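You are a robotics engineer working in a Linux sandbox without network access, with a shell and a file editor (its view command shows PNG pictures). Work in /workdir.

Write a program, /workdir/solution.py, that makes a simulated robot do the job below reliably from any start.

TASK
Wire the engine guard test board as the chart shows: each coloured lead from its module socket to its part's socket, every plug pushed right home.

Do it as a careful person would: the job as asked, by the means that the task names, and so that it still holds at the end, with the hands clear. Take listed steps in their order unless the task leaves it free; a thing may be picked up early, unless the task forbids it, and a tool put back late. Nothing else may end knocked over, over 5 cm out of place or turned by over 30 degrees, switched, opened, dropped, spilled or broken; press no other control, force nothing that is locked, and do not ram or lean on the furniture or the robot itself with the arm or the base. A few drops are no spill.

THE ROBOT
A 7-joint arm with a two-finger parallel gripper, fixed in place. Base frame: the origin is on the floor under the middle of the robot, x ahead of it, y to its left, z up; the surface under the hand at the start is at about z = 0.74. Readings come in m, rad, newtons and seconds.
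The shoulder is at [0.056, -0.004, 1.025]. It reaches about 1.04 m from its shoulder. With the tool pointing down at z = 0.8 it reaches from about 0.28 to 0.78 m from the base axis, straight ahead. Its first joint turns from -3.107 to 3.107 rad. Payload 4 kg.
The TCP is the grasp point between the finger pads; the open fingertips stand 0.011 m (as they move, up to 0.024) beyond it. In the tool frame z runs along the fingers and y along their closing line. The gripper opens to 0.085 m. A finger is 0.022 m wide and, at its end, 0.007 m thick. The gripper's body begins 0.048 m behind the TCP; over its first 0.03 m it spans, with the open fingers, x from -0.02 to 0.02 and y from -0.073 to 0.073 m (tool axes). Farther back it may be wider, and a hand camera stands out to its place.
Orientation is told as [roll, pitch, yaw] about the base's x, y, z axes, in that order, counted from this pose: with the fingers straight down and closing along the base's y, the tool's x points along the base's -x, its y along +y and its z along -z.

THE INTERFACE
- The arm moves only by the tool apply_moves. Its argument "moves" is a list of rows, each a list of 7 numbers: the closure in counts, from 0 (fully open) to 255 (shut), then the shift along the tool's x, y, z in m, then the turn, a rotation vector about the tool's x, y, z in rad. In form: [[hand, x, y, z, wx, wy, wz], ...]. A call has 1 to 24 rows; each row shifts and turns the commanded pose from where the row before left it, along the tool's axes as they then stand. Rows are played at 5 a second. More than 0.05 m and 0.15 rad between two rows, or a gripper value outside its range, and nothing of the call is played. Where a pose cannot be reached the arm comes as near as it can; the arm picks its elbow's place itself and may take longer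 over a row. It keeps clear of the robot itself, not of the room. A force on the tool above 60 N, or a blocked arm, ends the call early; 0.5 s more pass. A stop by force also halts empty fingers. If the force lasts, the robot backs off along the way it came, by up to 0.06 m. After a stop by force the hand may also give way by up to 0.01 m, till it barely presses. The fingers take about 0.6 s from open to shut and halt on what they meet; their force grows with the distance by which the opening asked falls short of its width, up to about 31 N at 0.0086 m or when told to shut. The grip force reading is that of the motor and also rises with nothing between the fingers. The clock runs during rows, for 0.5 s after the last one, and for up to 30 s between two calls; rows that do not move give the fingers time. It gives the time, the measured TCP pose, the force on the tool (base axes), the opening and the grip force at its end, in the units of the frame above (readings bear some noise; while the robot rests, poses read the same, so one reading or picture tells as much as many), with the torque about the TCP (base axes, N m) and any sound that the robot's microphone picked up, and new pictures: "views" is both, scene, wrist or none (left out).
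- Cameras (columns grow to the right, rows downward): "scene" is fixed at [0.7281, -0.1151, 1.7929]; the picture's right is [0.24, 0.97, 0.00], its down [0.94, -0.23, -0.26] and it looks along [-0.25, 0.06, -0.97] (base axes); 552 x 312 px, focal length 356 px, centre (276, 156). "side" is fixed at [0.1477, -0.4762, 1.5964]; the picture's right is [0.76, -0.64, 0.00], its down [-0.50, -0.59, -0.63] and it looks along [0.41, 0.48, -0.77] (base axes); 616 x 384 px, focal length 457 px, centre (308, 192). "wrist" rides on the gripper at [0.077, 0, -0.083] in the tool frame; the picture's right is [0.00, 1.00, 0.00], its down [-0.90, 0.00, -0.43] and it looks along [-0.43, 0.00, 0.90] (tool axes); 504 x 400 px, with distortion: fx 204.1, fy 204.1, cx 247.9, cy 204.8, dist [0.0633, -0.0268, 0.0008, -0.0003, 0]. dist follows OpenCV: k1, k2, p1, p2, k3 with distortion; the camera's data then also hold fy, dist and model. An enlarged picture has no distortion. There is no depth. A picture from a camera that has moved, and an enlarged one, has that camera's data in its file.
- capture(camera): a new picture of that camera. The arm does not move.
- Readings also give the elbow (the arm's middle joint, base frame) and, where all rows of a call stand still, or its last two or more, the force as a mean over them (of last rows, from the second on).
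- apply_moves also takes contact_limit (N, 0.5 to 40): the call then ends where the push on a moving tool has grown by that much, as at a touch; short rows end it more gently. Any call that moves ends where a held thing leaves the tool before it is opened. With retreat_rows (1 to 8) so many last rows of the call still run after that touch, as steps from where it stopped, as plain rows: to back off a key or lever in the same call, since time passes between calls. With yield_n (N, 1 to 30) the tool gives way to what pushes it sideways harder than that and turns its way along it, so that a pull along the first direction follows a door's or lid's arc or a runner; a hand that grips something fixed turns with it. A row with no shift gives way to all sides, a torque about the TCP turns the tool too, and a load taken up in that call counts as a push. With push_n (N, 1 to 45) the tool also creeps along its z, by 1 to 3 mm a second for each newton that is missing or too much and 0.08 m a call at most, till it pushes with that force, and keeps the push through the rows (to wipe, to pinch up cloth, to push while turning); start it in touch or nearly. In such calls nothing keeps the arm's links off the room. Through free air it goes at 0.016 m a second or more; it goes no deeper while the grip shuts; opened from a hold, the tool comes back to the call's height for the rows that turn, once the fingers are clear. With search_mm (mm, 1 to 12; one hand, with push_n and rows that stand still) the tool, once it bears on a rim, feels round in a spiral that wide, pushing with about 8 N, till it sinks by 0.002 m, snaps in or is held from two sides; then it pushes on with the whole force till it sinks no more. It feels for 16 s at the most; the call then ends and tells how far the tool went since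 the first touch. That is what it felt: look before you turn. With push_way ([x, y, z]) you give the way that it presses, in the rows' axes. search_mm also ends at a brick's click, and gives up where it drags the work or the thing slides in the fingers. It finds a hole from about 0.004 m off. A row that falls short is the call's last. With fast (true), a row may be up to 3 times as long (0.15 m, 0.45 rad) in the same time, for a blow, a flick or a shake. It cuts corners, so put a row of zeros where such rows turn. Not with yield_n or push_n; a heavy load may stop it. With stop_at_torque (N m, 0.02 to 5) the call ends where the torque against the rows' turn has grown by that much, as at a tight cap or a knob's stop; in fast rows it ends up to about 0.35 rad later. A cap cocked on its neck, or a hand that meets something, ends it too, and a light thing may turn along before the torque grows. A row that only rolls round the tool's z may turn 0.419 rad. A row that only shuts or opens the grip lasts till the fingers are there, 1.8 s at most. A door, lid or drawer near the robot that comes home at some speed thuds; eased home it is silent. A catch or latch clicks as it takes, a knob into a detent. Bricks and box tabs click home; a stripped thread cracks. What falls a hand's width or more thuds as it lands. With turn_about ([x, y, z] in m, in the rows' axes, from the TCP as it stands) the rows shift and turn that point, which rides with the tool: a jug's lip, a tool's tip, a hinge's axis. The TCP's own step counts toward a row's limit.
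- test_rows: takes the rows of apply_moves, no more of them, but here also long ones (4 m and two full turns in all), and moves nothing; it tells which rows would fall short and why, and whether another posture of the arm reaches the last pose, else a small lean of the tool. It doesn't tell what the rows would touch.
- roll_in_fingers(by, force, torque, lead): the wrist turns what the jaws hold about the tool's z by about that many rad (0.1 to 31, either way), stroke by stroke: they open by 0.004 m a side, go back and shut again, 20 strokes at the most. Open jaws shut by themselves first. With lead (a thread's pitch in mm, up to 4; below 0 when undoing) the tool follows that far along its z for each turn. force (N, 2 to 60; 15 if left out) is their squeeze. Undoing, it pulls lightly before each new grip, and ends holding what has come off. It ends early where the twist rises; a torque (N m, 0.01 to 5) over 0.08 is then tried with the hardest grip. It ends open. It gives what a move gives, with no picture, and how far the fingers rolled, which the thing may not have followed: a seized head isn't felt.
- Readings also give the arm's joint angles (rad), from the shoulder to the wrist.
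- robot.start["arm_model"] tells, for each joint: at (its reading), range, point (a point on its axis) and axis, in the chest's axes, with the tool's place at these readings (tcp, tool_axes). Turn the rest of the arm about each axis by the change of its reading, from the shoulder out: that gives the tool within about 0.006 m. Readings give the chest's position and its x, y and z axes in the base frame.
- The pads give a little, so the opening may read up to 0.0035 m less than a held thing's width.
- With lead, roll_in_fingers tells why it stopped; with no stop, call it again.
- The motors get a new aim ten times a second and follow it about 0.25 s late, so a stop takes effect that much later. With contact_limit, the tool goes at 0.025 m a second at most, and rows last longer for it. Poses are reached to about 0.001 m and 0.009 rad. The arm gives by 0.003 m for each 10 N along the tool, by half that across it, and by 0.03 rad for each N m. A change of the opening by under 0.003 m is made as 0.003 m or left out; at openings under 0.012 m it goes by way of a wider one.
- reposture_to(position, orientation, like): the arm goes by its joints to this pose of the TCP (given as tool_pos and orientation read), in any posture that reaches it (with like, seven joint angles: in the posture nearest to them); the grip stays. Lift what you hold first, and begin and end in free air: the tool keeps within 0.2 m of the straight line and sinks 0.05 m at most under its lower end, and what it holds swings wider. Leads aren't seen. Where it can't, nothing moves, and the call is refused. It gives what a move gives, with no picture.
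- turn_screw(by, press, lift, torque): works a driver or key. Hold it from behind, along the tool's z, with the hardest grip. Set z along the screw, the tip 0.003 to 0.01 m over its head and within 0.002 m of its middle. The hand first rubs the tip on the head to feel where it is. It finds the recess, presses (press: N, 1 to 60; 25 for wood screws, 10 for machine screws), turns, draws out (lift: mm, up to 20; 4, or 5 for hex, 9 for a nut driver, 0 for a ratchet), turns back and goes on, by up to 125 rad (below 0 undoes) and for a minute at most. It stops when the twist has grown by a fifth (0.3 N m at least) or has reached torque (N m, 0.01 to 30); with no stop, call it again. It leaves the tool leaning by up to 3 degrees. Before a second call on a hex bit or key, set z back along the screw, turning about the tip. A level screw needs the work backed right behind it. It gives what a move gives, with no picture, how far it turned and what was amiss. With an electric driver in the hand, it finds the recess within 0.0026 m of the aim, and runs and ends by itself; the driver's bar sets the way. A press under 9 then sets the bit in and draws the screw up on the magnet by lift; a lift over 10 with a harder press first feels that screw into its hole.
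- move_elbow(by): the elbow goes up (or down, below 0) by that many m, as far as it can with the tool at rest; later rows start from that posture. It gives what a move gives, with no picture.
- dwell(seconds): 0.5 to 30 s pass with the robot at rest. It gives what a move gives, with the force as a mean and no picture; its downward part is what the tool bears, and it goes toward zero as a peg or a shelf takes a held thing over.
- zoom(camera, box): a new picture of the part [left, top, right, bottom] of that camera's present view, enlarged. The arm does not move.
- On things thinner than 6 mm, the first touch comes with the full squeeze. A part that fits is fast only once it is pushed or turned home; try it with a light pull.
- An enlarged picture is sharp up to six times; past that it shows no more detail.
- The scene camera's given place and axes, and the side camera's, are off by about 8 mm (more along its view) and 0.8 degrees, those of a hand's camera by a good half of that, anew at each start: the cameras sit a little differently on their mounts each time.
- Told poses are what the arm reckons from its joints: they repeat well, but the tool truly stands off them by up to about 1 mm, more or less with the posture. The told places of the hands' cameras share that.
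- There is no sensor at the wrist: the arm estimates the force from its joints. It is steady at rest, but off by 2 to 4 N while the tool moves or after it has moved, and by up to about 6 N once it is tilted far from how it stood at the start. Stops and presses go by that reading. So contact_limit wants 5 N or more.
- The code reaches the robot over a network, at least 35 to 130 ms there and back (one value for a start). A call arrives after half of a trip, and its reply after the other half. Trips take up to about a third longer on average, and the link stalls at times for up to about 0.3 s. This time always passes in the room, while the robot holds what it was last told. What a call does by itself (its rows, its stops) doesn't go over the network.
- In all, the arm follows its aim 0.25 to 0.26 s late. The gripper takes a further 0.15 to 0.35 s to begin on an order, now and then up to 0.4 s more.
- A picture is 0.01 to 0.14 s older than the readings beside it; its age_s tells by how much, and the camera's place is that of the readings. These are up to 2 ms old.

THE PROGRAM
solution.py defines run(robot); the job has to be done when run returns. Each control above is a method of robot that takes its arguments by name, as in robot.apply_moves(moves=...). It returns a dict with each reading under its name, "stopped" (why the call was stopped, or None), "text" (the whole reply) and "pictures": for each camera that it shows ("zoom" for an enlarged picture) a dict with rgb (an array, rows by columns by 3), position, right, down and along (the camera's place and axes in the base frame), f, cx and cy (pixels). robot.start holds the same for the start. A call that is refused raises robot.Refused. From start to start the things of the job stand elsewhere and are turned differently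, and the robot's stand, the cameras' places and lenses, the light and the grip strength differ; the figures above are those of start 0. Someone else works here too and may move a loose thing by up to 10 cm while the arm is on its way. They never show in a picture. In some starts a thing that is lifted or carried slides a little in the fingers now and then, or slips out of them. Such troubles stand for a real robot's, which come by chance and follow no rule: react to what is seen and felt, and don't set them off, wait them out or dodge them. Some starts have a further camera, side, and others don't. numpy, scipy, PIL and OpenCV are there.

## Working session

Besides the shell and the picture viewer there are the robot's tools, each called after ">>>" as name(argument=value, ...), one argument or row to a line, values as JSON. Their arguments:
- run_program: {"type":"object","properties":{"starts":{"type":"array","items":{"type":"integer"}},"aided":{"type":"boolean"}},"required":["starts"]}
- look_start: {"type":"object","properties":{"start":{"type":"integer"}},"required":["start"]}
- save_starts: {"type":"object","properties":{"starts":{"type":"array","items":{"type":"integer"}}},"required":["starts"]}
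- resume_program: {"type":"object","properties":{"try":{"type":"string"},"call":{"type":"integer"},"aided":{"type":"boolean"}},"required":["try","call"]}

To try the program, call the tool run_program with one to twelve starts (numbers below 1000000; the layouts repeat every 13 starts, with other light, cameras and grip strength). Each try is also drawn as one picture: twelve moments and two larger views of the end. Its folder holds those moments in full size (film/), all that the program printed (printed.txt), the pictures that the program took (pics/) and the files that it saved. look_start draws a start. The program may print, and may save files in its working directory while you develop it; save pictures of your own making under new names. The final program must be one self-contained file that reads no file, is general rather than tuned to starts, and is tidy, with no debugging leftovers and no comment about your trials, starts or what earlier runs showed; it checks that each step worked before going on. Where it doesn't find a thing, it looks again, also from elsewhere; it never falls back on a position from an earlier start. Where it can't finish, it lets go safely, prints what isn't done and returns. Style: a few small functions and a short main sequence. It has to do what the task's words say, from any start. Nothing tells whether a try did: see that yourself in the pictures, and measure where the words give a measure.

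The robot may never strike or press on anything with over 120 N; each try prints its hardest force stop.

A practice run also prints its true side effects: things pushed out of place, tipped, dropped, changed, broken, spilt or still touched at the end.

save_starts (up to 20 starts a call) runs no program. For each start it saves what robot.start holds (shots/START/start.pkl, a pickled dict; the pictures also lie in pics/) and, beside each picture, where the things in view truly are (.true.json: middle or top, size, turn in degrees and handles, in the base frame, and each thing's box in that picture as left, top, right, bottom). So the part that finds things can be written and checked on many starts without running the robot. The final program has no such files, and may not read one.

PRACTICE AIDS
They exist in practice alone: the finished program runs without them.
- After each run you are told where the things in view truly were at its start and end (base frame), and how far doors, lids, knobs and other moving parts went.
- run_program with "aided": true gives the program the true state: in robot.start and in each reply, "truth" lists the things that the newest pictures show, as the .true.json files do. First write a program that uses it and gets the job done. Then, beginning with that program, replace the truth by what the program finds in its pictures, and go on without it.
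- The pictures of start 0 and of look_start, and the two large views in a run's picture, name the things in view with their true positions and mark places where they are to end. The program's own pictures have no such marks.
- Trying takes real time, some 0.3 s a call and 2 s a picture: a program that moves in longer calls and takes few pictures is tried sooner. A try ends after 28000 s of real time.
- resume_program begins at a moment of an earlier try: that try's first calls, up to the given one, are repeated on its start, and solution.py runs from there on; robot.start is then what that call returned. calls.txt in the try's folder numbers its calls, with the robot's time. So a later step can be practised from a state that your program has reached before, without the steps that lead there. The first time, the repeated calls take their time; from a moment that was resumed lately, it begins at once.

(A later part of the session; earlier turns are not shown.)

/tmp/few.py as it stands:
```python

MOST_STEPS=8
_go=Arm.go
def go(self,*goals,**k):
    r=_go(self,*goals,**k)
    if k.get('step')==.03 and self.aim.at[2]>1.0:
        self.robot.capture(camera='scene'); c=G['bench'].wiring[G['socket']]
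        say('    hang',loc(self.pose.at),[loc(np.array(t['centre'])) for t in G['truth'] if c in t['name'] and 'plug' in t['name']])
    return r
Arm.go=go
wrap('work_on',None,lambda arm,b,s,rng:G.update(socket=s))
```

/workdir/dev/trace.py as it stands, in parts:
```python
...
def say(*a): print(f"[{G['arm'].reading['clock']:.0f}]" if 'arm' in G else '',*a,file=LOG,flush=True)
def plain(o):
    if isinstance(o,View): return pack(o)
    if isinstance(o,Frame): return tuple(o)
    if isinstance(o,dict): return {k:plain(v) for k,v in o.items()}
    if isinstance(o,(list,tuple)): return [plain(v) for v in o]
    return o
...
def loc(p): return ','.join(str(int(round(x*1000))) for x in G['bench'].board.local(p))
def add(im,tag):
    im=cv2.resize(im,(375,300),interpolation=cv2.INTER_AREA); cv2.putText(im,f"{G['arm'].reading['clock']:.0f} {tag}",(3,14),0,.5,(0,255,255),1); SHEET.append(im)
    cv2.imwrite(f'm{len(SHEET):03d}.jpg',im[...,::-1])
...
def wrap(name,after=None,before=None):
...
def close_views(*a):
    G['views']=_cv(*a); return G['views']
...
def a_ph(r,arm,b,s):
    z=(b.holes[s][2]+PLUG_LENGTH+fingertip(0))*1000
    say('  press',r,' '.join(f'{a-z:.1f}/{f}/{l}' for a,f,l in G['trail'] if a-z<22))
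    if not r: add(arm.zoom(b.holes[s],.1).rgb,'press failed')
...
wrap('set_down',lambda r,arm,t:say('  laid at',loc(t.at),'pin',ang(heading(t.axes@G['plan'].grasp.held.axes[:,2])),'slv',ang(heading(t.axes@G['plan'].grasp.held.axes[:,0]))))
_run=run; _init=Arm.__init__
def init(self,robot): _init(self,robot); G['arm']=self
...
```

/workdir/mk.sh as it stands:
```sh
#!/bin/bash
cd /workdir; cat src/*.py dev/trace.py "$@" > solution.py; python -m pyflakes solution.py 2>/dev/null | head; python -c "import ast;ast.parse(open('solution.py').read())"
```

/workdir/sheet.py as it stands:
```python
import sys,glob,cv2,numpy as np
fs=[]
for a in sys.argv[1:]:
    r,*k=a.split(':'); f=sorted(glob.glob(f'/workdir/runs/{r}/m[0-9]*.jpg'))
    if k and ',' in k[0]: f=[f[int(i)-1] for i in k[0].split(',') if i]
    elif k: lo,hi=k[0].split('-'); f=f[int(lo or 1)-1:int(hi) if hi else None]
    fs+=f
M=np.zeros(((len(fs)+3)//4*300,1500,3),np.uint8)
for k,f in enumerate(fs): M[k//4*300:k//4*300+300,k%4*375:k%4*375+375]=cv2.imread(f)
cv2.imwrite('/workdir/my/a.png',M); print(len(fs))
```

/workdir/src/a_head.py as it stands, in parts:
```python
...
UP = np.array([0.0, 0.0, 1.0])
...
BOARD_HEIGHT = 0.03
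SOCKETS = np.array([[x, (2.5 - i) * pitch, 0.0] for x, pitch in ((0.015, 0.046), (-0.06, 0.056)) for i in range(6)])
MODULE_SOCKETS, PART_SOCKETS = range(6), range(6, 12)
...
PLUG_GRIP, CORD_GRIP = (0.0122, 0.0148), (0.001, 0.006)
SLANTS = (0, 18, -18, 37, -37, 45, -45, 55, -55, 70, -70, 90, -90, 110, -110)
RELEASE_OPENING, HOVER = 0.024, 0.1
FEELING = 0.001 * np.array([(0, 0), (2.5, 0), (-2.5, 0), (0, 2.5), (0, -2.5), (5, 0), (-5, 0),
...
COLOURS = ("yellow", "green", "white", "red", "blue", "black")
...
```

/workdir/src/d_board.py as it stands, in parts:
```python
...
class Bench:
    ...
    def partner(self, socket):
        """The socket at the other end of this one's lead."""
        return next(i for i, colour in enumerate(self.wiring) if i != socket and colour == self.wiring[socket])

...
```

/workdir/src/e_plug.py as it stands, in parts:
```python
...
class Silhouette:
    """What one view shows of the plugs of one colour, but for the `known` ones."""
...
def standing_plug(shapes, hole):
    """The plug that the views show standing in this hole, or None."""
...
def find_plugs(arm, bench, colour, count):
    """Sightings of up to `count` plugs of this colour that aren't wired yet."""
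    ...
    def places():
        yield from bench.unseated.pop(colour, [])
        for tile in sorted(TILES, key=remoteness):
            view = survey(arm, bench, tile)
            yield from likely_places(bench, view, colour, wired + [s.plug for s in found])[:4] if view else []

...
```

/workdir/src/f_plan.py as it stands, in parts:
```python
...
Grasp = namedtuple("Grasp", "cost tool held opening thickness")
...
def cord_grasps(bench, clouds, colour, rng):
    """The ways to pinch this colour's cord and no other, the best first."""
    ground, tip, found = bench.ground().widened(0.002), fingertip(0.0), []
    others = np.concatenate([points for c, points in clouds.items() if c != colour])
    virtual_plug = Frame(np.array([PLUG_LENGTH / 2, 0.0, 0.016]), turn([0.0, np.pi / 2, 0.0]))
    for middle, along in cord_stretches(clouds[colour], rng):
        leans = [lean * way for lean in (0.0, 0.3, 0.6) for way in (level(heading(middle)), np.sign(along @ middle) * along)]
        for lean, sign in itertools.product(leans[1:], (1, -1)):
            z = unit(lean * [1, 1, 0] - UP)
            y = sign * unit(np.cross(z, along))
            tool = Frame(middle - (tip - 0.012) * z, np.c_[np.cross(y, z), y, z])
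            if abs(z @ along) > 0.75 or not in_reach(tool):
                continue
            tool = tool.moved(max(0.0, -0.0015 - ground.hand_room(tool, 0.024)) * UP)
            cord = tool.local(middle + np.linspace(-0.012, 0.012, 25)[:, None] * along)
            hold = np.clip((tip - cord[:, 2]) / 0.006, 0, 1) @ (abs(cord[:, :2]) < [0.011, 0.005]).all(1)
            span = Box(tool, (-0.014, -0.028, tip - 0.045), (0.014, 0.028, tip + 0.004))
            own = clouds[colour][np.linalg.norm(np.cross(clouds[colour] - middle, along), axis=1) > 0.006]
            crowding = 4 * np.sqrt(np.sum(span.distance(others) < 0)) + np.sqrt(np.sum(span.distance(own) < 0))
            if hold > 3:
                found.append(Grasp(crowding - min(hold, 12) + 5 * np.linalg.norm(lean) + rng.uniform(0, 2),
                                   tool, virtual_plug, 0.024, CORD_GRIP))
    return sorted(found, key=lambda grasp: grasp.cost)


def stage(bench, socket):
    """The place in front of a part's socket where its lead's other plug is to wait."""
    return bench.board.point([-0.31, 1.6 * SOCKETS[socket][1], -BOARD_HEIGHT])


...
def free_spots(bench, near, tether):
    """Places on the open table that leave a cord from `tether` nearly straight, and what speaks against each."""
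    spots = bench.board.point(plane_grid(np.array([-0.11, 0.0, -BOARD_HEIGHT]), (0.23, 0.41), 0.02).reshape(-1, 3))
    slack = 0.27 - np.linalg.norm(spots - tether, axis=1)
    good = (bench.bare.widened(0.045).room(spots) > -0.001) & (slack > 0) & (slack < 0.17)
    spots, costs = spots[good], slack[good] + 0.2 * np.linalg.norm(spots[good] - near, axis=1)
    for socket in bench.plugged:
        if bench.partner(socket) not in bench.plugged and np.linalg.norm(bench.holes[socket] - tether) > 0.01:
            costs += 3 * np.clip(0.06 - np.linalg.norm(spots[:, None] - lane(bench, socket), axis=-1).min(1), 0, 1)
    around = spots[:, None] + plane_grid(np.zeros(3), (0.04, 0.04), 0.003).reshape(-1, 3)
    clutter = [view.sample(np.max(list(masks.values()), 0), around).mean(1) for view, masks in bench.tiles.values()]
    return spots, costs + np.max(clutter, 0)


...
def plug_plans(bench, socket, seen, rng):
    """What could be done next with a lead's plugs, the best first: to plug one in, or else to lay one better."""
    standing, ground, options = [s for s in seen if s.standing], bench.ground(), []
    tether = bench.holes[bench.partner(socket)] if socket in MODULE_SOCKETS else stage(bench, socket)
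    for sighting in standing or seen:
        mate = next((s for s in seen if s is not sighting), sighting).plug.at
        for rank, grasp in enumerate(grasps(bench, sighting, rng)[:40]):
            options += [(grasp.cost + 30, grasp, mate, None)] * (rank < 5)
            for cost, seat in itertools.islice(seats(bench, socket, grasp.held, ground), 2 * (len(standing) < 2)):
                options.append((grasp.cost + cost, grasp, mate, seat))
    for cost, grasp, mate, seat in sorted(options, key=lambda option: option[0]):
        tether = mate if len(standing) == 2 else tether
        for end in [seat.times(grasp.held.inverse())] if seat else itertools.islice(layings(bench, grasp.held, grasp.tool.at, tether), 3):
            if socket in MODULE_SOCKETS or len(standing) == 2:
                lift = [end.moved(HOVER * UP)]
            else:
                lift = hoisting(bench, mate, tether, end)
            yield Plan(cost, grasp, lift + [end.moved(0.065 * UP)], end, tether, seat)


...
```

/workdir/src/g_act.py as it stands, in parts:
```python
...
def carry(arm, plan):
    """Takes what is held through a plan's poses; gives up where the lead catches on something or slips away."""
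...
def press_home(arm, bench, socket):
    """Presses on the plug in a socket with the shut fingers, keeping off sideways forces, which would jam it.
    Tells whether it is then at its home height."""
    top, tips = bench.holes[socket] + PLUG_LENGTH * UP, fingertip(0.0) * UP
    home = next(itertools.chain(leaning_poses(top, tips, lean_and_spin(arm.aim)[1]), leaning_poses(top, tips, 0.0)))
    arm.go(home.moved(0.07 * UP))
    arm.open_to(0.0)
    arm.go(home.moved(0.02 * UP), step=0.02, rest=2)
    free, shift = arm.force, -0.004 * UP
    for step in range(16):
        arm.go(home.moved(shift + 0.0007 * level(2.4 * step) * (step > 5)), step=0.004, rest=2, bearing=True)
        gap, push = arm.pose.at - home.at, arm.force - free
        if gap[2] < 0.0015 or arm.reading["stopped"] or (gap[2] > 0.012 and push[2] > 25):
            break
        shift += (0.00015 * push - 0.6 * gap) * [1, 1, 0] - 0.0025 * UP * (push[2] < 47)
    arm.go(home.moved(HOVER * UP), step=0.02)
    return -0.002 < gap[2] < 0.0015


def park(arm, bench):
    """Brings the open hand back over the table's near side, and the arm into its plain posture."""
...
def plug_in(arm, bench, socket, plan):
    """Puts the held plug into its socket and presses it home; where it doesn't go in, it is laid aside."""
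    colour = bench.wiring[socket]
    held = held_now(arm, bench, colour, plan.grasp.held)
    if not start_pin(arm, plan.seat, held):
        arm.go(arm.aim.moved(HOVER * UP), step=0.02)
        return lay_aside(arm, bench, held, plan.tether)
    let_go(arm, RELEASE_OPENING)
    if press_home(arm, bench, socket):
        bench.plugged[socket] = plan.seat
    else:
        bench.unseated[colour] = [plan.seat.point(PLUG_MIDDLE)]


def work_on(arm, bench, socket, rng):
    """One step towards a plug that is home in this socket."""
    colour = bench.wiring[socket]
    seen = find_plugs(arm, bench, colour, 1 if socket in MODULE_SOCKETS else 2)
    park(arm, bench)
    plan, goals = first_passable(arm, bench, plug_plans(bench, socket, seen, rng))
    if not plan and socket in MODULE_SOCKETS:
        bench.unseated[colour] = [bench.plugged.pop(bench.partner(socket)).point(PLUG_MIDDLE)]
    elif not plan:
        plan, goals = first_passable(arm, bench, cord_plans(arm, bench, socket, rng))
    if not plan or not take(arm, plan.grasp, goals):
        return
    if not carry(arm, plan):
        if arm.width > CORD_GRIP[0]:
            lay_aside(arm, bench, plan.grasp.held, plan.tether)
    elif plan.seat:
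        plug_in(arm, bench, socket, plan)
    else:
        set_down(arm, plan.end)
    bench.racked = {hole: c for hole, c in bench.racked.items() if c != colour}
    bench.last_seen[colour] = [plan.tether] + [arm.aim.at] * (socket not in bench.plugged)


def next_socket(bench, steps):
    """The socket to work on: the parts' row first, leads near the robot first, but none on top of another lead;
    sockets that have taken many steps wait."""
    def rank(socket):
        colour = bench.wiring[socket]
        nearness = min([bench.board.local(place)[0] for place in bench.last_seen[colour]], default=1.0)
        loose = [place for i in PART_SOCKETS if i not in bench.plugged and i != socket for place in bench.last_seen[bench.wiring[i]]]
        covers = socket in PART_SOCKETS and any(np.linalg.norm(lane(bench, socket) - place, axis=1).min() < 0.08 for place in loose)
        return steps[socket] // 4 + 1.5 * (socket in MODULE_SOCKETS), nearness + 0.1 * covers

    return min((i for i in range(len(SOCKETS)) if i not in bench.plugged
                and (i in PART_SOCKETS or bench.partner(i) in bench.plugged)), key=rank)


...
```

```bash
cd /workdir; grep hang runs/015_start1/log.txt | head -8; for s in 1 3 6 9; do echo "#### $s"; grep -v 'hang\|take True\|carry True\|-> \|bench\|held\|start_pin True\|snap' runs/015_start$s/log.txt | grep -v 'examine.*standing' | cut -c1-150; done; grep -h 'held' runs/015_start*/log.txt | cut -d']' -f3- | tr '\n' ' '
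python sheet.py 015_start3
```

```text
[160]     hang -239,179,420 ['-261,232,122', '-257,185,402']
[165]     hang -310,45,420 ['-311,-13,122', '-295,34,402']
[167]     hang -310,45,270 ['-312,-10,-6', '-295,34,252']
[266]     hang -288,38,421 ['-259,-18,118', '-281,33,385']
[272]     hang -310,45,421 ['-334,93,112', '-300,57,388']
[275]     hang -310,45,270 ['-318,80,-7', '-308,50,234']
[485]     hang -186,-191,419 ['-209,-151,100', '-189,-187,387']
[489]     hang -310,224,418 ['-343,251,99', '-314,226,386']
#### 1
[82] == socket 8 green call 46
[102]   examine green -171,147,-20 4 -179,145,-25 tilt90 pin-172 slv98/4
[119]   examine green -245,173,-19 4 -239,179,-24 tilt92 pin43 slv-47/-9
[131]   plan lay  cost16 at -155,148,-6 lean0 spin8 slant-90 open0.03 
[177]   laid at -229,293,-2 pin -20 slv -110
[188] == socket 8 green call 104
[205]   examine green -214,287,-19 4 -206,287,-24 tilt90 pin-15 slv-105/35
[224]   examine green -293,29,-19 4 -289,37,-24 tilt90 pin60 slv149/52
[234]   plan insert  cost-2 at -242,297,-6 lean53 spin-15 slant37 open0.03 sleeve157
[306]   press True 20.0/1/2 5.8/19/5 4.4/20/2 -0.0/22/1
[315] == socket 7 white call 181
[349]   plan lay  cost14 at 106,-231,31 lean0 spin-139 slant0 open0.03 
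[394]   laid at -156,-384,9 pin -20 slv 43
[401] == socket 6 yellow call 232
[424]   examine yellow -193,-196,-19 4 -186,-191,-24 tilt90 pin31 slv-59/7
[450]   plan insert  cost-16 at -62,-233,31 lean0 spin133 slant0 open0.03 sleeve157
[521]   press True 20.0/-1/1 5.6/18/3 5.6/21/4 4.7/24/4 -0.0/19/4
[527] == socket 7 white call 308
[553]   examine white -113,-345,-21 4 -98,-357,-24 tilt73 pin-49 slv37/12
[560]   plan insert  cost-16 at 64,-231,31 lean0 spin-147 slant0 open0.03 sleeve157
[633]   press True 20.1/0/2 5.5/15/3 4.2/18/1 -0.0/15/2
[642] == socket 10 red call 381
[673]   examine red 34,-195,-19 4 42,-199,-23 tilt90 pin-31 slv-121/8
[681]   plan insert  cost-16 at -21,-233,31 lean0 spin72 slant0 open0.03 sleeve-157
[749]   press True 19.5/0/1 6.0/18/4 4.8/20/2 4.3/24/3 -0.0/20/3
[754] == socket 9 blue call 453
[781]   examine blue 146,263,-20 4 139,269,-23 tilt90 pin135 slv45/5
[786]   plan insert  cost-16 at 63,233,31 lean0 spin-100 slant0 open0.03 sleeve-157
[854]   press True 19.3/0/0 5.3/15/4 0.1/13/1
[860] == socket 11 black call 523
[882]   examine black 37,187,-19 4 30,188,-24 tilt76 pin177 slv87/1
[895]   examine black -25,186,-19 4 -36,186,-23 tilt90 pin-179 slv91/-9
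[901]   no plan
[919]   cord grasps 118 {'yellow': 670, 'white': 165, 'black': 1878}
[919]   plan lay cord cost-12 at -19,262,27 lean0 spin-73 slant90 open0.024 
[963]   laid at -120,-410,-4 pin -20 slv 67
[970] end
#### 3
[73] == socket 8 green call 42
[92]   examine green -148,241,-20 4 -151,251,-24 tilt90 pin106 slv16/-5
[111]   examine green -94,214,-20 4 -77,215,-5 tilt0 pin116 slv58/0
[116]   plan insert  cost-16 at -77,214,31 lean0 spin101 slant0 open0.03 sleeve157
[188]   press True 20.1/1/1 4.3/15/2 -0.2/12/2
[198] == socket 7 white call 116
[225]   examine white 153,-278,-20 4 161,-285,-24 tilt89 pin-50 slv-140/3
[232]   plan insert  cost-15 at 62,-232,31 lean0 spin10 slant0 open0.03 sleeve157
[300]   press True 20.3/1/1 4.3/14/2 1.7/15/1 -0.4/15/1
[309] == socket 6 yellow call 187
[326]   examine yellow -164,-270,-19 4 -156,-268,-24 tilt89 pin16 slv-73/7
[353]   plan insert  cost-16 at -63,-232,30 lean0 spin-175 slant0 open0.03 sleeve157
[436]   press True 19.9/0/0 4.8/18/3 4.4/22/5 4.0/26/6 -0.1/22/5
[444] == socket 10 red call 269
[470]   examine red -38,-204,-19 4 -48,-207,-24 tilt91 pin-170 slv100/1
[477]   plan insert  cost-16 at 20,-232,30 lean0 spin13 slant0 open0.03 sleeve-157
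[555]   press True 19.8/2/4 4.9/17/2 4.4/20/1 4.1/22/0 -0.2/20/2
[562] == socket 11 black call 350
[580]   examine black -14,205,-19 4 -8,207,-24 tilt87 pin-3 slv-93/7
[593]   examine black 17,195,-19 4 25,198,-24 tilt84 pin20 slv104/41
[598]   no plan
[616]   cord grasps 84 {'yellow': 121, 'white': 3, 'blue': 689, 'black': 2009}
[616]   plan lay cord cost-12 at 23,290,15 lean0 spin118 slant90 open0.024 
[668]   laid at -140,-410,-4 pin -20 slv 67
[675] == socket 11 black call 420
[694]   examine black -186,-319,-19 4 -194,-335,-26 tilt75 pin-127 slv-45/27
[716]   plan insert  cost3 at -176,-312,-3 lean20 spin53 slant-55 open0.03 sleeve-157
[734]   take False 0.0301 [(787.3, 0, 2), (773.9, 11, 2), (778.8, 17, 3), (777.9, 1, 2), (786.5, 0, 1), (855.5, 1, 1)]
[741] == socket 11 black call 470
[759]   examine black -185,-336,-20 4 -191,-343,-24 tilt88 pin-141 slv132/51
[775]   examine black -196,-309,-20 4 None
[798]   plan insert  cost4 at -163,-320,-5 lean51 spin-141 slant37 open0.03 sleeve-157
[872]   press True 19.6/1/1 5.4/18/3 5.0/22/4 -0.2/16/2
[881] == socket 9 blue call 558
[894]   examine blue 154,187,-20 4 151,179,-24 tilt90 pin-124 slv146/-8
[908]   examine blue 98,202,-19 4 104,205,-24 tilt89 pin19 slv-71/-13
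[913]   no plan
[930]   cord grasps 57 {'white': 640, 'blue': 2524, 'black': 168}
[930]   plan lay cord cost-12 at 93,214,38 lean0 spin-63 slant90 open0.024 
[976]   laid at -260,-310,-4 pin -160 slv 153
[987] end
#### 6
[77] == socket 8 green call 42
[94]   examine green -210,138,-20 4 -202,144,-24 tilt91 pin16 slv-74/3
[115]   examine green -282,103,-19 4 -273,105,-24 tilt91 pin-4 slv-94/-8
[128]   plan lay  cost16 at -225,137,-6 lean1 spin16 slant90 open0.03 
[171]   laid at -208,296,-2 pin -40 slv -130
[178] == socket 8 green call 123
[196]   examine green -196,289,-20 4 -186,287,-24 tilt90 pin-21 slv-111/24
[213]   examine green -323,27,-19 4 -327,36,-24 tilt91 pin108 slv18/-9
[220]   plan insert  cost-4 at -318,6,-7 lean54 spin108 slant37 open0.03 sleeve157
[293]   press True 19.6/1/1 4.7/18/2 4.0/21/2 -0.4/17/2
[302] == socket 7 white call 198
[316]   examine white 134,-323,-20 4 127,-322,-24 tilt90 pin157 slv67/-9
[327]   examine white 88,-208,-19 4 67,-209,-23 tilt91 pin179 slv89/10
[333]   no plan
[347]   cord grasps 206 {'white': 2381, 'red': 2412, 'black': 60}
[347]   plan lay cord cost-10 at 99,-279,-6 lean16 spin7 slant90 open0.024 
[392]   laid at -180,370,-4 pin 100 slv 0
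[400] == socket 7 white call 266
[416]   examine white -137,399,-21 4 -138,393,-23 tilt89 pin-107 slv163/-13
[434]   examine white -250,212,-19 4 -245,218,-24 tilt90 pin51 slv-39/-12
[441]   plan lay  cost15 at -131,416,-5 lean1 spin-107 slant90 open0.03 
[488]   laid at -249,393,-1 pin -20 slv -110
[494] == socket 7 white call 323
[511]   examine white -236,378,-20 4 -228,373,-24 tilt90 pin-44 slv-134/27
[529]   examine white -267,154,-19 4 -264,161,-24 tilt90 pin63 slv-27/-12
[536]   plan insert  cost-4 at -279,133,-7 lean53 spin63 slant37 open0.03 sleeve157
[610]   press True 20.2/2/2 6.1/21/7 5.3/23/6 4.4/26/5 4.1/31/7 3.8/34/7 -0.3/61/2
[619] == socket 6 yellow call 398
[637]   examine yellow -173,-254,-19 4 -175,-245,-24 tilt90 pin107 slv17/10
[656]   examine yellow -61,-191,-19 4 -52,-193,-23 tilt89 pin-11 slv-101/6
[663]   plan lay  cost15 at -168,-267,-6 lean0 spin-73 slant-90 open0.03 
[710]   laid at -271,-27,-3 pin -160 slv 110
[716] == socket 6 yellow call 457
[733]   examine yellow -284,-27,-19 4 -291,-32,-24 tilt90 pin-152 slv118/37
[754]   examine yellow -319,264,-19 4 -326,259,-25 tilt74 pin-131 slv-54/37
[763]   plan insert  cost-10 at -307,281,-3 lean19 spin49 slant-55 open0.03 sleeve157
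[831]   press True 19.9/1/1 4.5/18/3 4.1/21/2 -0.4/18/0
[842] == socket 10 red call 532
[872]   examine red 19,-206,-19 4 10,-206,-24 tilt90 pin171 slv81/-6
[878]   plan insert  cost-16 at -22,-232,31 lean0 spin-25 slant0 open0.03 sleeve-157
[944]   press True 20.0/1/2 4.7/17/4 3.8/19/1 -0.4/17/2
[952] end
#### 9
[91] == socket 8 green call 54
[119]   examine green -188,169,-19 4 -180,170,-24 tilt90 pin7 slv-83/-9
[140]   examine green -55,191,-20 4 -64,187,-24 tilt91 pin-162 slv108/-13
[152]   plan lay  cost16 at -203,167,-6 lean0 spin7 slant90 open0.03 
[195]   laid at -208,296,-2 pin -40 slv -130
[202] == socket 8 green call 126
[219]   examine green -200,278,-19 4 -194,272,-24 tilt90 pin-61 slv-151/28
[239]   examine green -276,25,-19 4 -275,35,-24 tilt89 pin82 slv-8/-14
[248]   plan insert  cost-5 at -279,8,-4 lean34 spin-98 slant-55 open0.03 sleeve157
[318]   press True 19.6/-1/1 6.2/20/4 5.4/23/3 4.8/26/4 0.2/25/2
[330] == socket 6 yellow call 202
[353]   examine yellow -201,-101,-20 4 -208,-101,-23 tilt91 pin166 slv75/14
[372]   examine yellow -238,-165,-20 4 -230,-173,-24 tilt90 pin-46 slv-136/-8
[379]   plan lay  cost16 at -247,-156,-6 lean0 spin-46 slant90 open0.03 
[425]   laid at -252,-24,-3 pin -140 slv 130
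[436] == socket 6 yellow call 261
[454]   examine yellow -354,208,-21 4 -358,218,-24 tilt90 pin120 slv-150/-10
[472]   examine yellow -264,-31,-19 4 -272,-35,-23 tilt90 pin-162 slv107/44
[480]   plan insert  cost-5 at -342,191,-6 lean53 spin120 slant37 open0.03 sleeve157
[550]   press True 19.3/0/0 4.6/15/1 0.6/12/1
[558] == socket 7 white call 334
[572]   examine white 153,-268,-20 4 162,-266,-24 tilt89 pin16 slv-74/10
[582]   examine white 60,-210,-19 4 41,-198,-18 tilt101 pin153 slv64/-7
[589]   plan insert  cost10 at 132,-274,-4 lean44 spin-164 slant-45 open0.021 sleeve157
[666]   press True 20.1/0/1 5.9/18/3 5.2/20/2 4.7/25/3 0.2/21/4
[676] == socket 10 red call 408
[713]   plan lay  cost14 at -22,-232,31 lean0 spin-38 slant0 open0.03 
[753]   laid at -256,-256,9 pin 20 slv -42
[760] == socket 10 red call 458
[778]   examine red -244,-260,-19 4 -239,-253,-23 tilt90 pin53 slv-37/10
[801]   plan insert  cost-16 at 22,-233,31 lean0 spin108 slant0 open0.03 sleeve-157
[870]   press True 19.6/0/1 5.8/17/2 5.2/20/2 4.4/23/1 -0.0/20/2
[878] == socket 11 black call 533
[907]   examine black 0,196,-19 4 -8,199,-24 tilt91 pin154 slv64/4
[913]   plan insert  cost-15 at 22,231,31 lean0 spin-45 slant0 open0.03 sleeve-157
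[982]   press True 20.1/-1/1 6.1/16/3 5.7/18/1 5.5/22/2 4.3/23/1 0.3/21/1
[989] end
 [([-0.6, 1.0, 0.2], 0)]  [([-0.0, -0.8, 1.3], 0)]  []  [([-0.6, -0.1, 0.0], 0)]  [([-0.2, -0.2, 0.6], 0)]  [([0.6, 0.5, -0.5], 0)]  []  [([-1.1, -0.4, 1.4], 3)]  [([1.4, 0.5, 0.7], 4)]  [([-2.3, -8.1, 2.1], 3)]  [([0.4, 0.8, -0.0], 0)]  []  [([-0.2, 0.3, 0.4], 1)]  [([1.1, 0.2, 0.3], 1)]  [([-0.3, 0.1, 0.3], 1)]  [([1.1, 0.1, -0.1], 1)]  []  [([0.1, -0.5, -0.4], 0)]  [([-0.3, 0.1, 0.0], 0)] 18
```

View /workdir/my/a.png

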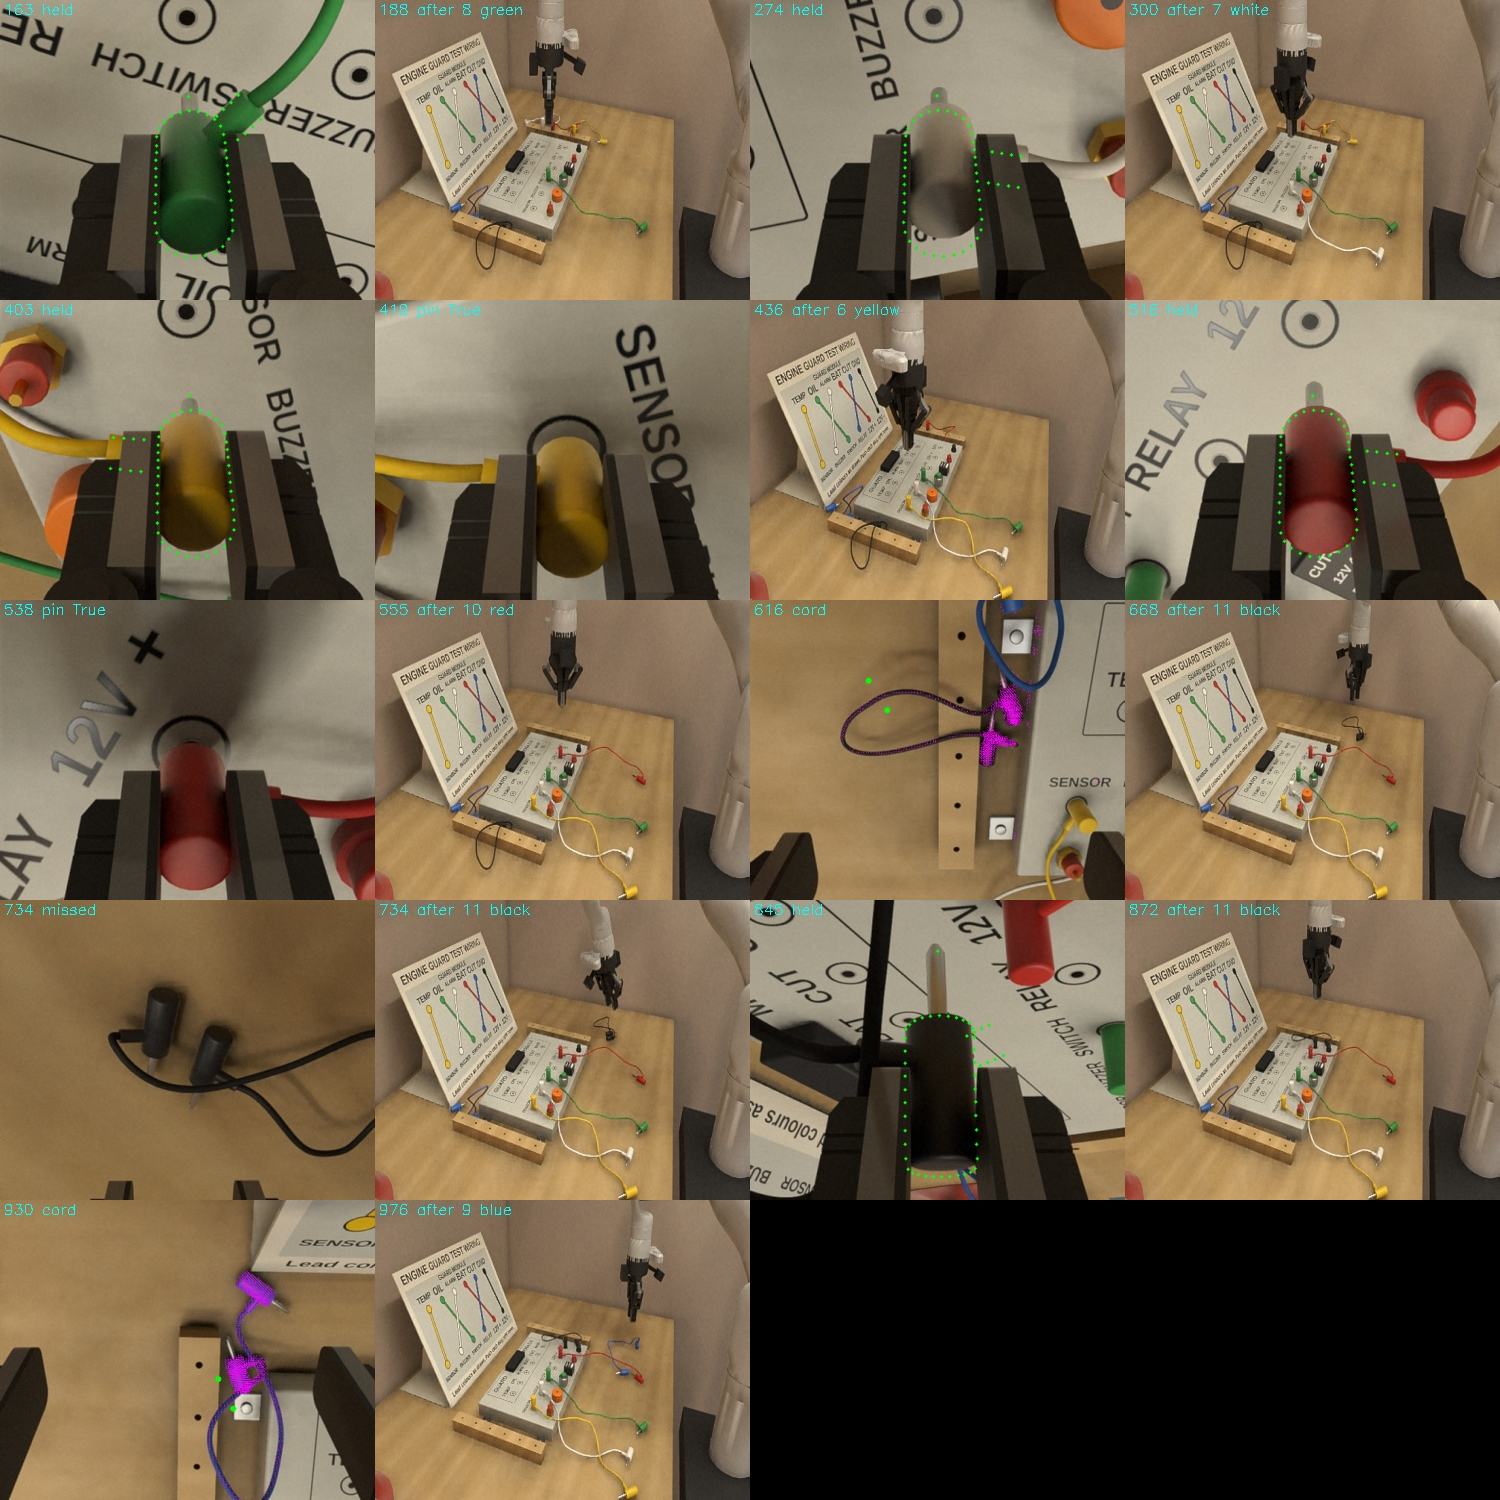

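```bash
cd /workdir; export OMP_NUM_THREADS=1 OPENBLAS_NUM_THREADS=1; python - <<'E'
s=open('src/f_plan.py').read()
s=s.replace('''            if hold > 3:
                found.append(Grasp(crowding - min(hold, 12) + 5 * np.linalg.norm(lean) + rng.uniform(0, 2),
                                   tool, virtual_plug, 0.024, CORD_GRIP))
''','''            from_plug = min(np.linalg.norm(middle - place) for place in bench.last_seen[colour])
            cost = crowding - min(hold, 12) + 5 * np.linalg.norm(lean) + 150 * from_plug + rng.uniform(0, 2)
            found += [Grasp(cost, tool, virtual_plug, 0.024, CORD_GRIP)] * int(hold > 3)
''')
s=s.replace("The ways to pinch this colour's cord and no other, the best first.","The ways to pinch this colour's cord and no other, the best first: near a plug, so that the two hang apart.")
s=s.replace("np.array([-0.11, 0.0, -BOARD_HEIGHT]), (0.23, 0.41), 0.02)","np.array([-0.11, 0.02, -BOARD_HEIGHT]), (0.23, 0.37), 0.02)")
s=s.replace('''    tether = bench.holes[bench.partner(socket)] if socket in MODULE_SOCKETS else stage(bench, socket)
''','''    anchored = bench.partner(socket) in bench.plugged
    tether = bench.holes[bench.partner(socket)] if anchored else stage(bench, socket)
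''')
s=s.replace("if socket in MODULE_SOCKETS or len(standing) == 2:","if anchored or len(standing) == 2:")
open('src/f_plan.py','w').write(s)
s=open('src/e_plug.py').read()
s=s.replace("bench.unseated.pop(colour, [])","bench.unseated.get(colour, [])")
open('src/e_plug.py','w').write(s)
s=open('src/g_act.py').read()
s=s.replace('''    colour = bench.wiring[socket]
    seen = find_plugs(arm, bench, colour, 1 if socket in MODULE_SOCKETS else 2)
''','''    colour, anchored = bench.wiring[socket], bench.partner(socket) in bench.plugged
    seen = find_plugs(arm, bench, colour, 1 if anchored else 2)
''')
s=s.replace("    if not plan and socket in MODULE_SOCKETS:","    if not plan and anchored:")
s=s.replace('''        return
    if not carry(arm, plan):''','''        return
    bench.unseated.pop(colour, None)
    if not carry(arm, plan):''')
s=s.replace('''    Tells whether it is then at its home height."""''','''    Gives how far above its home height the plug's top then is."""''')
s=s.replace("    return -0.002 < gap[2] < 0.0015\n","    return gap[2]\n")
s=s.replace("if gap[2] < 0.0015 or","if gap[2] < HOME_WITHIN or")
s=s.replace("    if press_home(arm, bench, socket):","    if abs(press_home(arm, bench, socket)) < HOME_WITHIN:")
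s=s.replace('''def next_socket(''','''def inspect(arm, bench):
    """Looks whether each wired plug still stands home; presses on those in doubt, and strikes off any that is gone."""
    views = close_views(arm, bench, bench.holes[:len(SOCKETS)].mean(0) + 0.015 * UP, 0.36, 0.3)
    shapes = {colour: [Silhouette(bench, view, colour) for view in views] for colour in COLOURS}
    for socket, seat in list(bench.plugged.items()):
        plug = views and standing_plug(shapes[bench.wiring[socket]], seat.at)
        if not plug or plug.at[2] - seat.at[2] > 0.0025:
            if press_home(arm, bench, socket) < -HOME_WITHIN:
                del bench.plugged[socket]


def next_socket(''')
s=s.replace('''        work_on(arm, bench, socket, rng)
        park(arm, bench)
''','''        work_on(arm, bench, socket, rng)
        if len(bench.plugged) == len(SOCKETS):
            inspect(arm, bench)
        park(arm, bench)
''')
open('src/g_act.py','w').write(s)
s=open('src/a_head.py').read()
s=s.replace("RELEASE_OPENING, HOVER = 0.024, 0.1","RELEASE_OPENING, HOVER, HOME_WITHIN = 0.024, 0.1, 0.0018")
open('src/a_head.py','w').write(s)
s=open('dev/trace.py').read()
s=s.replace("    say('  press',r,","    r=abs(r)<HOME_WITHIN\n    say('  press',s,r,")
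s=s.replace("_run=run;","""def a_in(r,arm,b): DATA.append(('inspect',arm.reading['clock'],plain(G['views']))); say('inspected',len(G['views']),len(b.plugged)); [add(v.rgb,'inspect') for v in G['views']]
wrap('inspect',a_in,lambda *a:say('== inspect'))
def b_ns(b,steps):
    if not steps.sum(): say('seen',{c:[loc(p) for p in ps] for c,ps in b.last_seen.items()},b.racked)
wrap('next_socket',None,b_ns)
_run=run;""")
open('dev/trace.py','w').write(s)
E
echo "MOST_STEPS=30" > /tmp/few.py; ./mk.sh /tmp/few.py
```

```text
(no output)
```

>>> run_program(
  starts=[13,15,17,18,20,21],
  aided=true,
)

```text
start 13: the program ran to its end; ended at 2708 s after 1673 calls; force stops 0; side effects: none; picture: runs/016_start13/film.png
truly, at the start (base frame, m): green test lead middle [0.416, 0.11, 0.745]; green test plug middle [0.324, 0.171, 0.747], turned 17.0 degrees; green test plug middle [0.407, 0.061, 0.746], turned -127.0 degrees; black test lead middle [0.643, 0.21, 0.761]; black test plug middle [0.589, 0.177, 0.77], turned 90.0 degrees; black test plug middle [0.632, 0.145, 0.748], turned -84.0 degrees; blue test lead middle [0.694, 0.256, 0.752]; blue test plug middle [0.673, 0.177, 0.77], turned 90.0 degrees; blue test plug middle [0.715, 0.177, 0.77], turned 90.0 degrees; yellow test lead middle [0.526, -0.376, 0.752]; yellow test plug middle [0.505, -0.297, 0.77], turned -90.0 degrees; yellow test plug middle [0.547, -0.297, 0.77], turned -90.0 degrees; red test lead middle [0.597, -0.317, 0.765]; red test plug middle [0.589, -0.268, 0.769], turned 74.0 degrees; red test plug middle [0.631, -0.297, 0.77], turned -90.0 degrees; white test lead middle [0.714, -0.365, 0.751]
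truly, at the end (base frame, m): green test lead middle [0.526, 0.038, 0.776]; green test plug middle [0.545, -0.03, 0.775], turned 158.0 degrees; green test plug middle [0.62, 0.009, 0.776], turned -180.0 degrees; black test lead middle [0.532, -0.201, 0.783]; black test plug middle [0.545, -0.202, 0.775], turned -159.0 degrees; black test plug middle [0.62, -0.175, 0.777], turned -180.0 degrees; blue test lead middle [0.409, -0.082, 0.76]; blue test plug middle [0.545, -0.09, 0.776], turned -155.0 degrees; blue test plug middle [0.328, 0.0, 0.75], turned -65.0 degrees; yellow test lead middle [0.412, 0.105, 0.774]; yellow test plug middle [0.343, 0.166, 0.749], turned -102.0 degrees; yellow test plug middle [0.545, 0.082, 0.775], turned 156.0 degrees; red test lead middle [0.536, -0.152, 0.782]; red test plug middle [0.62, -0.083, 0.775], turned -180.0 degrees; red test plug middle [0.545, -0.146, 0.775], turned -158.0 degrees; white test lead middle [0.527, 0.035, 0.79]
Not done: the yellow lead isn't home in its module socket.
Not done: the blue lead isn't home in its module socket.
plugged 10 clock 2707.7

start 15: the program ran to its end; ended at 2680 s after 1641 calls; force stops 2, the hardest at 60 N; side effects: none; picture: runs/016_start15/film.png
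truly, at the start (base frame, m): green test lead middle [0.537, 0.253, 0.751]; green test plug middle [0.487, 0.186, 0.746], turned -35.0 degrees; green test plug middle [0.597, 0.227, 0.77], turned 90.0 degrees; black test lead middle [0.693, 0.254, 0.758]; black test plug middle [0.639, 0.227, 0.77], turned 90.0 degrees; black test plug middle [0.67, 0.189, 0.748], turned -75.0 degrees; blue test lead middle [0.702, 0.266, 0.759]; blue test plug middle [0.709, 0.184, 0.752], turned 93.0 degrees; blue test plug middle [0.765, 0.227, 0.77], turned 90.0 degrees; yellow test lead middle [0.514, -0.285, 0.752]; yellow test plug middle [0.432, -0.301, 0.747], turned -34.0 degrees; yellow test plug middle [0.491, -0.194, 0.746], turned -106.0 degrees; red test lead middle [0.66, -0.326, 0.752]; red test plug middle [0.639, -0.247, 0.77], turned -90.0 degrees; red test plug middle [0.681, -0.247, 0.77], turned -90.0 degrees; white test lead middle [0.771, -0.306, 0.754]
truly, at the end (base frame, m): green test lead middle [0.622, -0.017, 0.793]; green test plug middle [0.67, 0.058, 0.775], turned -166.0 degrees; green test plug middle [0.595, 0.019, 0.775], turned 163.0 degrees; black test lead middle [0.609, -0.116, 0.787]; black test plug middle [0.595, -0.152, 0.775], turned -161.0 degrees; black test plug middle [0.67, -0.125, 0.777], turned -179.0 degrees; blue test lead middle [0.666, -0.098, 0.782]; blue test plug middle [0.67, -0.079, 0.775], turned 180.0 degrees; blue test plug middle [0.603, -0.042, 0.776], turned -54.0 degrees; yellow test lead middle [0.569, 0.149, 0.79]; yellow test plug middle [0.595, 0.13, 0.775], turned 175.0 degrees; yellow test plug middle [0.67, 0.105, 0.776], turned 180.0 degrees; red test lead middle [0.615, -0.09, 0.789]; red test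 plug middle [0.67, -0.033, 0.775], turned 179.0 degrees; red test plug middle [0.595, -0.096, 0.775], turned -154.0 degrees; white test lead middle [0.599, 0.096, 0.784]
plugged 12 clock 2680.3

start 17: the program ran to its end; ended at 2345 s after 1396 calls; force stops 0; side effects: none; picture: runs/016_start17/film.png
truly, at the start (base frame, m): green test lead middle [0.526, 0.356, 0.752]; green test plug middle [0.505, 0.277, 0.77], turned 90.0 degrees; green test plug middle [0.547, 0.277, 0.77], turned 90.0 degrees; black test lead middle [0.638, 0.324, 0.756]; black test plug middle [0.589, 0.277, 0.77], turned 90.0 degrees; black test plug middle [0.648, 0.238, 0.748], turned 73.0 degrees; blue test lead middle [0.689, 0.367, 0.749]; blue test plug middle [0.673, 0.278, 0.77], turned 90.0 degrees; blue test plug middle [0.759, 0.309, 0.747], turned 116.0 degrees; yellow test lead middle [0.526, -0.276, 0.752]; yellow test plug middle [0.505, -0.197, 0.77], turned -90.0 degrees; yellow test plug middle [0.547, -0.197, 0.77], turned -90.0 degrees; red test lead middle [0.61, -0.276, 0.752]; red test plug middle [0.589, -0.197, 0.77], turned -90.0 degrees; red test plug middle [0.631, -0.197, 0.77], turned -90.0 degrees; white test lead middle [0.747, -0.156, 0.782]
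truly, at the end (base frame, m): green test lead middle [0.521, 0.132, 0.787]; green test plug middle [0.546, 0.071, 0.775], turned 150.0 degrees; green test plug middle [0.62, 0.109, 0.775], turned -180.0 degrees; black test lead middle [0.582, -0.079, 0.785]; black test plug middle [0.546, -0.102, 0.776], turned -152.0 degrees; black test plug middle [0.62, -0.074, 0.775], turned 179.0 degrees; blue test lead middle [0.518, -0.037, 0.793]; blue test plug middle [0.545, 0.01, 0.775], turned -157.0 degrees; blue test plug middle [0.62, -0.029, 0.775], turned -173.0 degrees; yellow test lead middle [0.529, 0.144, 0.793]; yellow test plug middle [0.62, 0.154, 0.775], turned -164.0 degrees; yellow test plug middle [0.545, 0.183, 0.775], turned 152.0 degrees; red test lead middle [0.53, -0.024, 0.791]; red test plug middle [0.62, 0.018, 0.775], turned 178.0 degrees; red test plug middle [0.546, -0.046, 0.777], turned -157.0 degrees; white test lead middle [0.518, 0.086, 0.787]
plugged 12 clock 2344.7

start 18: the program ran to its end; ended at 2346 s after 1468 calls; force stops 1, the hardest at 60 N; side effects: none; picture: runs/016_start18/film.png
truly, at the start (base frame, m): green test lead middle [0.575, 0.192, 0.754]; green test plug middle [0.534, 0.147, 0.746], turned -104.0 degrees; green test plug middle [0.647, 0.177, 0.77], turned 90.0 degrees; black test lead middle [0.71, 0.256, 0.752]; black test plug middle [0.689, 0.177, 0.77], turned 90.0 degrees; black test plug middle [0.731, 0.177, 0.77], turned 90.0 degrees; blue test lead middle [0.836, 0.183, 0.756]; blue test plug middle [0.79, 0.144, 0.747], turned -86.0 degrees; blue test plug middle [0.842, 0.223, 0.746], turned 123.0 degrees; yellow test lead middle [0.665, -0.307, 0.761]; yellow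 test plug middle [0.574, -0.307, 0.747], turned -9.0 degrees; yellow test plug middle [0.671, -0.261, 0.746], turned 78.0 degrees; red test lead middle [0.71, -0.376, 0.752]; red test plug middle [0.689, -0.297, 0.77], turned -90.0 degrees; red test plug middle [0.731, -0.297, 0.77], turned -90.0 degrees; white test lead middle [0.853, -0.367, 0.749]
truly, at the end (base frame, m): green test lead middle [0.623, 0.02, 0.78]; green test plug middle [0.72, 0.011, 0.775], turned 164.0 degrees; green test plug middle [0.645, -0.03, 0.775], turned 157.0 degrees; black test lead middle [0.669, -0.199, 0.795]; black test plug middle [0.645, -0.201, 0.775], turned -163.0 degrees; black test plug middle [0.722, -0.171, 0.775], turned 126.0 degrees; blue test lead middle [0.621, -0.109, 0.794]; blue test plug middle [0.645, -0.09, 0.775], turned -160.0 degrees; blue test plug middle [0.72, -0.129, 0.775], turned -179.0 degrees; yellow test lead middle [0.658, 0.078, 0.791]; yellow test plug middle [0.645, 0.081, 0.775], turned 172.0 degrees; yellow test plug middle [0.72, 0.054, 0.775], turned -161.0 degrees; red test lead middle [0.631, -0.115, 0.791]; red test plug middle [0.72, -0.083, 0.775], turned 177.0 degrees; red test plug middle [0.645, -0.146, 0.775], turned -159.0 degrees; white test lead middle [0.64, 0.035, 0.779]
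plugged 12 clock 2346.4

start 20: the program ran to its end; ended at 1992 s after 1170 calls; force stops 2, the hardest at 60 N; side effects: none; picture: runs/016_start20/film.png
truly, at the start (base frame, m): green test lead middle [0.473, 0.246, 0.749]; green test plug middle [0.445, 0.189, 0.748], turned 174.0 degrees; green test plug middle [0.547, 0.177, 0.77], turned 90.0 degrees; black test lead middle [0.61, 0.256, 0.752]; black test plug middle [0.589, 0.177, 0.77], turned 90.0 degrees; black test plug middle [0.631, 0.177, 0.77], turned 90.0 degrees; blue test lead middle [0.71, 0.205, 0.755]; blue test plug middle [0.679, 0.135, 0.75], turned -124.0 degrees; blue test plug middle [0.775, 0.222, 0.746], turned 42.0 degrees; yellow test lead middle [0.543, -0.329, 0.758]; yellow test plug middle [0.505, -0.297, 0.77], turned -93.0 degrees; yellow test plug middle [0.535, -0.258, 0.749], turned 130.0 degrees; red test lead middle [0.611, -0.376, 0.752]; red test plug middle [0.589, -0.297, 0.77], turned -87.0 degrees; red test plug middle [0.631, -0.297, 0.77], turned -90.0 degrees; white test lead middle [0.714, -0.374, 0.75]
truly, at the end (base frame, m): green test lead middle [0.519, 0.026, 0.792]; green test plug middle [0.62, 0.009, 0.775], turned 179.0 degrees; green test plug middle [0.545, -0.03, 0.775], turned 154.0 degrees; black test lead middle [0.545, -0.206, 0.791]; black test plug middle [0.546, -0.202, 0.775], turned -157.0 degrees; black test plug middle [0.62, -0.174, 0.775], turned 176.0 degrees; blue test lead middle [0.533, -0.143, 0.78]; blue test plug middle [0.62, -0.129, 0.775], turned -178.0 degrees; blue test plug middle [0.546, -0.09, 0.775], turned -154.0 degrees; yellow test lead middle [0.544, 0.067, 0.786]; yellow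 test plug middle [0.545, 0.082, 0.775], turned 160.0 degrees; yellow test plug middle [0.62, 0.055, 0.777], turned 178.0 degrees; red test lead middle [0.51, -0.098, 0.781]; red test plug middle [0.62, -0.083, 0.775], turned -180.0 degrees; red test plug middle [0.545, -0.146, 0.775], turned -155.0 degrees; white test lead middle [0.529, 0.032, 0.792]
plugged 12 clock 1991.7

start 21: the program ran to its end; ended at 2625 s after 1596 calls; force stops 2, the hardest at 60 N; side effects: none; picture: runs/016_start21/film.png
truly, at the start (base frame, m): green test lead middle [0.517, 0.25, 0.749]; green test plug middle [0.445, 0.205, 0.746], turned -23.0 degrees; green test plug middle [0.547, 0.177, 0.77], turned 90.0 degrees; black test lead middle [0.61, 0.256, 0.751]; black test plug middle [0.589, 0.177, 0.77], turned 90.0 degrees; black test plug middle [0.631, 0.177, 0.77], turned 90.0 degrees; blue test lead middle [0.67, 0.203, 0.762]; blue test plug middle [0.7, 0.139, 0.746], turned 74.0 degrees; blue test plug middle [0.755, 0.241, 0.747], turned -165.0 degrees; yellow test lead middle [0.447, -0.303, 0.749]; yellow test plug middle [0.408, -0.251, 0.746], turned 108.0 degrees; yellow test plug middle [0.547, -0.297, 0.77], turned -90.0 degrees; red test lead middle [0.61, -0.376, 0.752]; red test plug middle [0.589, -0.297, 0.77], turned -90.0 degrees; red test plug middle [0.631, -0.297, 0.77], turned -90.0 degrees; white test lead middle [0.706, -0.307, 0.761]
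truly, at the end (base frame, m): green test lead middle [0.533, 0.024, 0.787]; green test plug middle [0.62, 0.007, 0.775], turned -158.0 degrees; green test plug middle [0.545, -0.03, 0.775], turned 155.0 degrees; black test lead middle [0.529, -0.234, 0.78]; black test plug middle [0.62, -0.175, 0.775], turned -178.0 degrees; black test plug middle [0.545, -0.201, 0.775], turned -166.0 degrees; blue test lead middle [0.523, -0.12, 0.789]; blue test plug middle [0.545, -0.09, 0.775], turned -158.0 degrees; blue test plug middle [0.62, -0.129, 0.775], turned 179.0 degrees; yellow test lead middle [0.557, 0.122, 0.778]; yellow test plug middle [0.62, 0.055, 0.775], turned -180.0 degrees; yellow test plug middle [0.545, 0.082, 0.775], turned 157.0 degrees; red test lead middle [0.511, -0.095, 0.781]; red test plug middle [0.62, -0.083, 0.775], turned -179.0 degrees; red test plug middle [0.545, -0.146, 0.775], turned -160.0 degrees; white test lead middle [0.635, 0.036, 0.806]
Not done: the white lead isn't home in its module socket.
plugged 11 clock 2624.6
```

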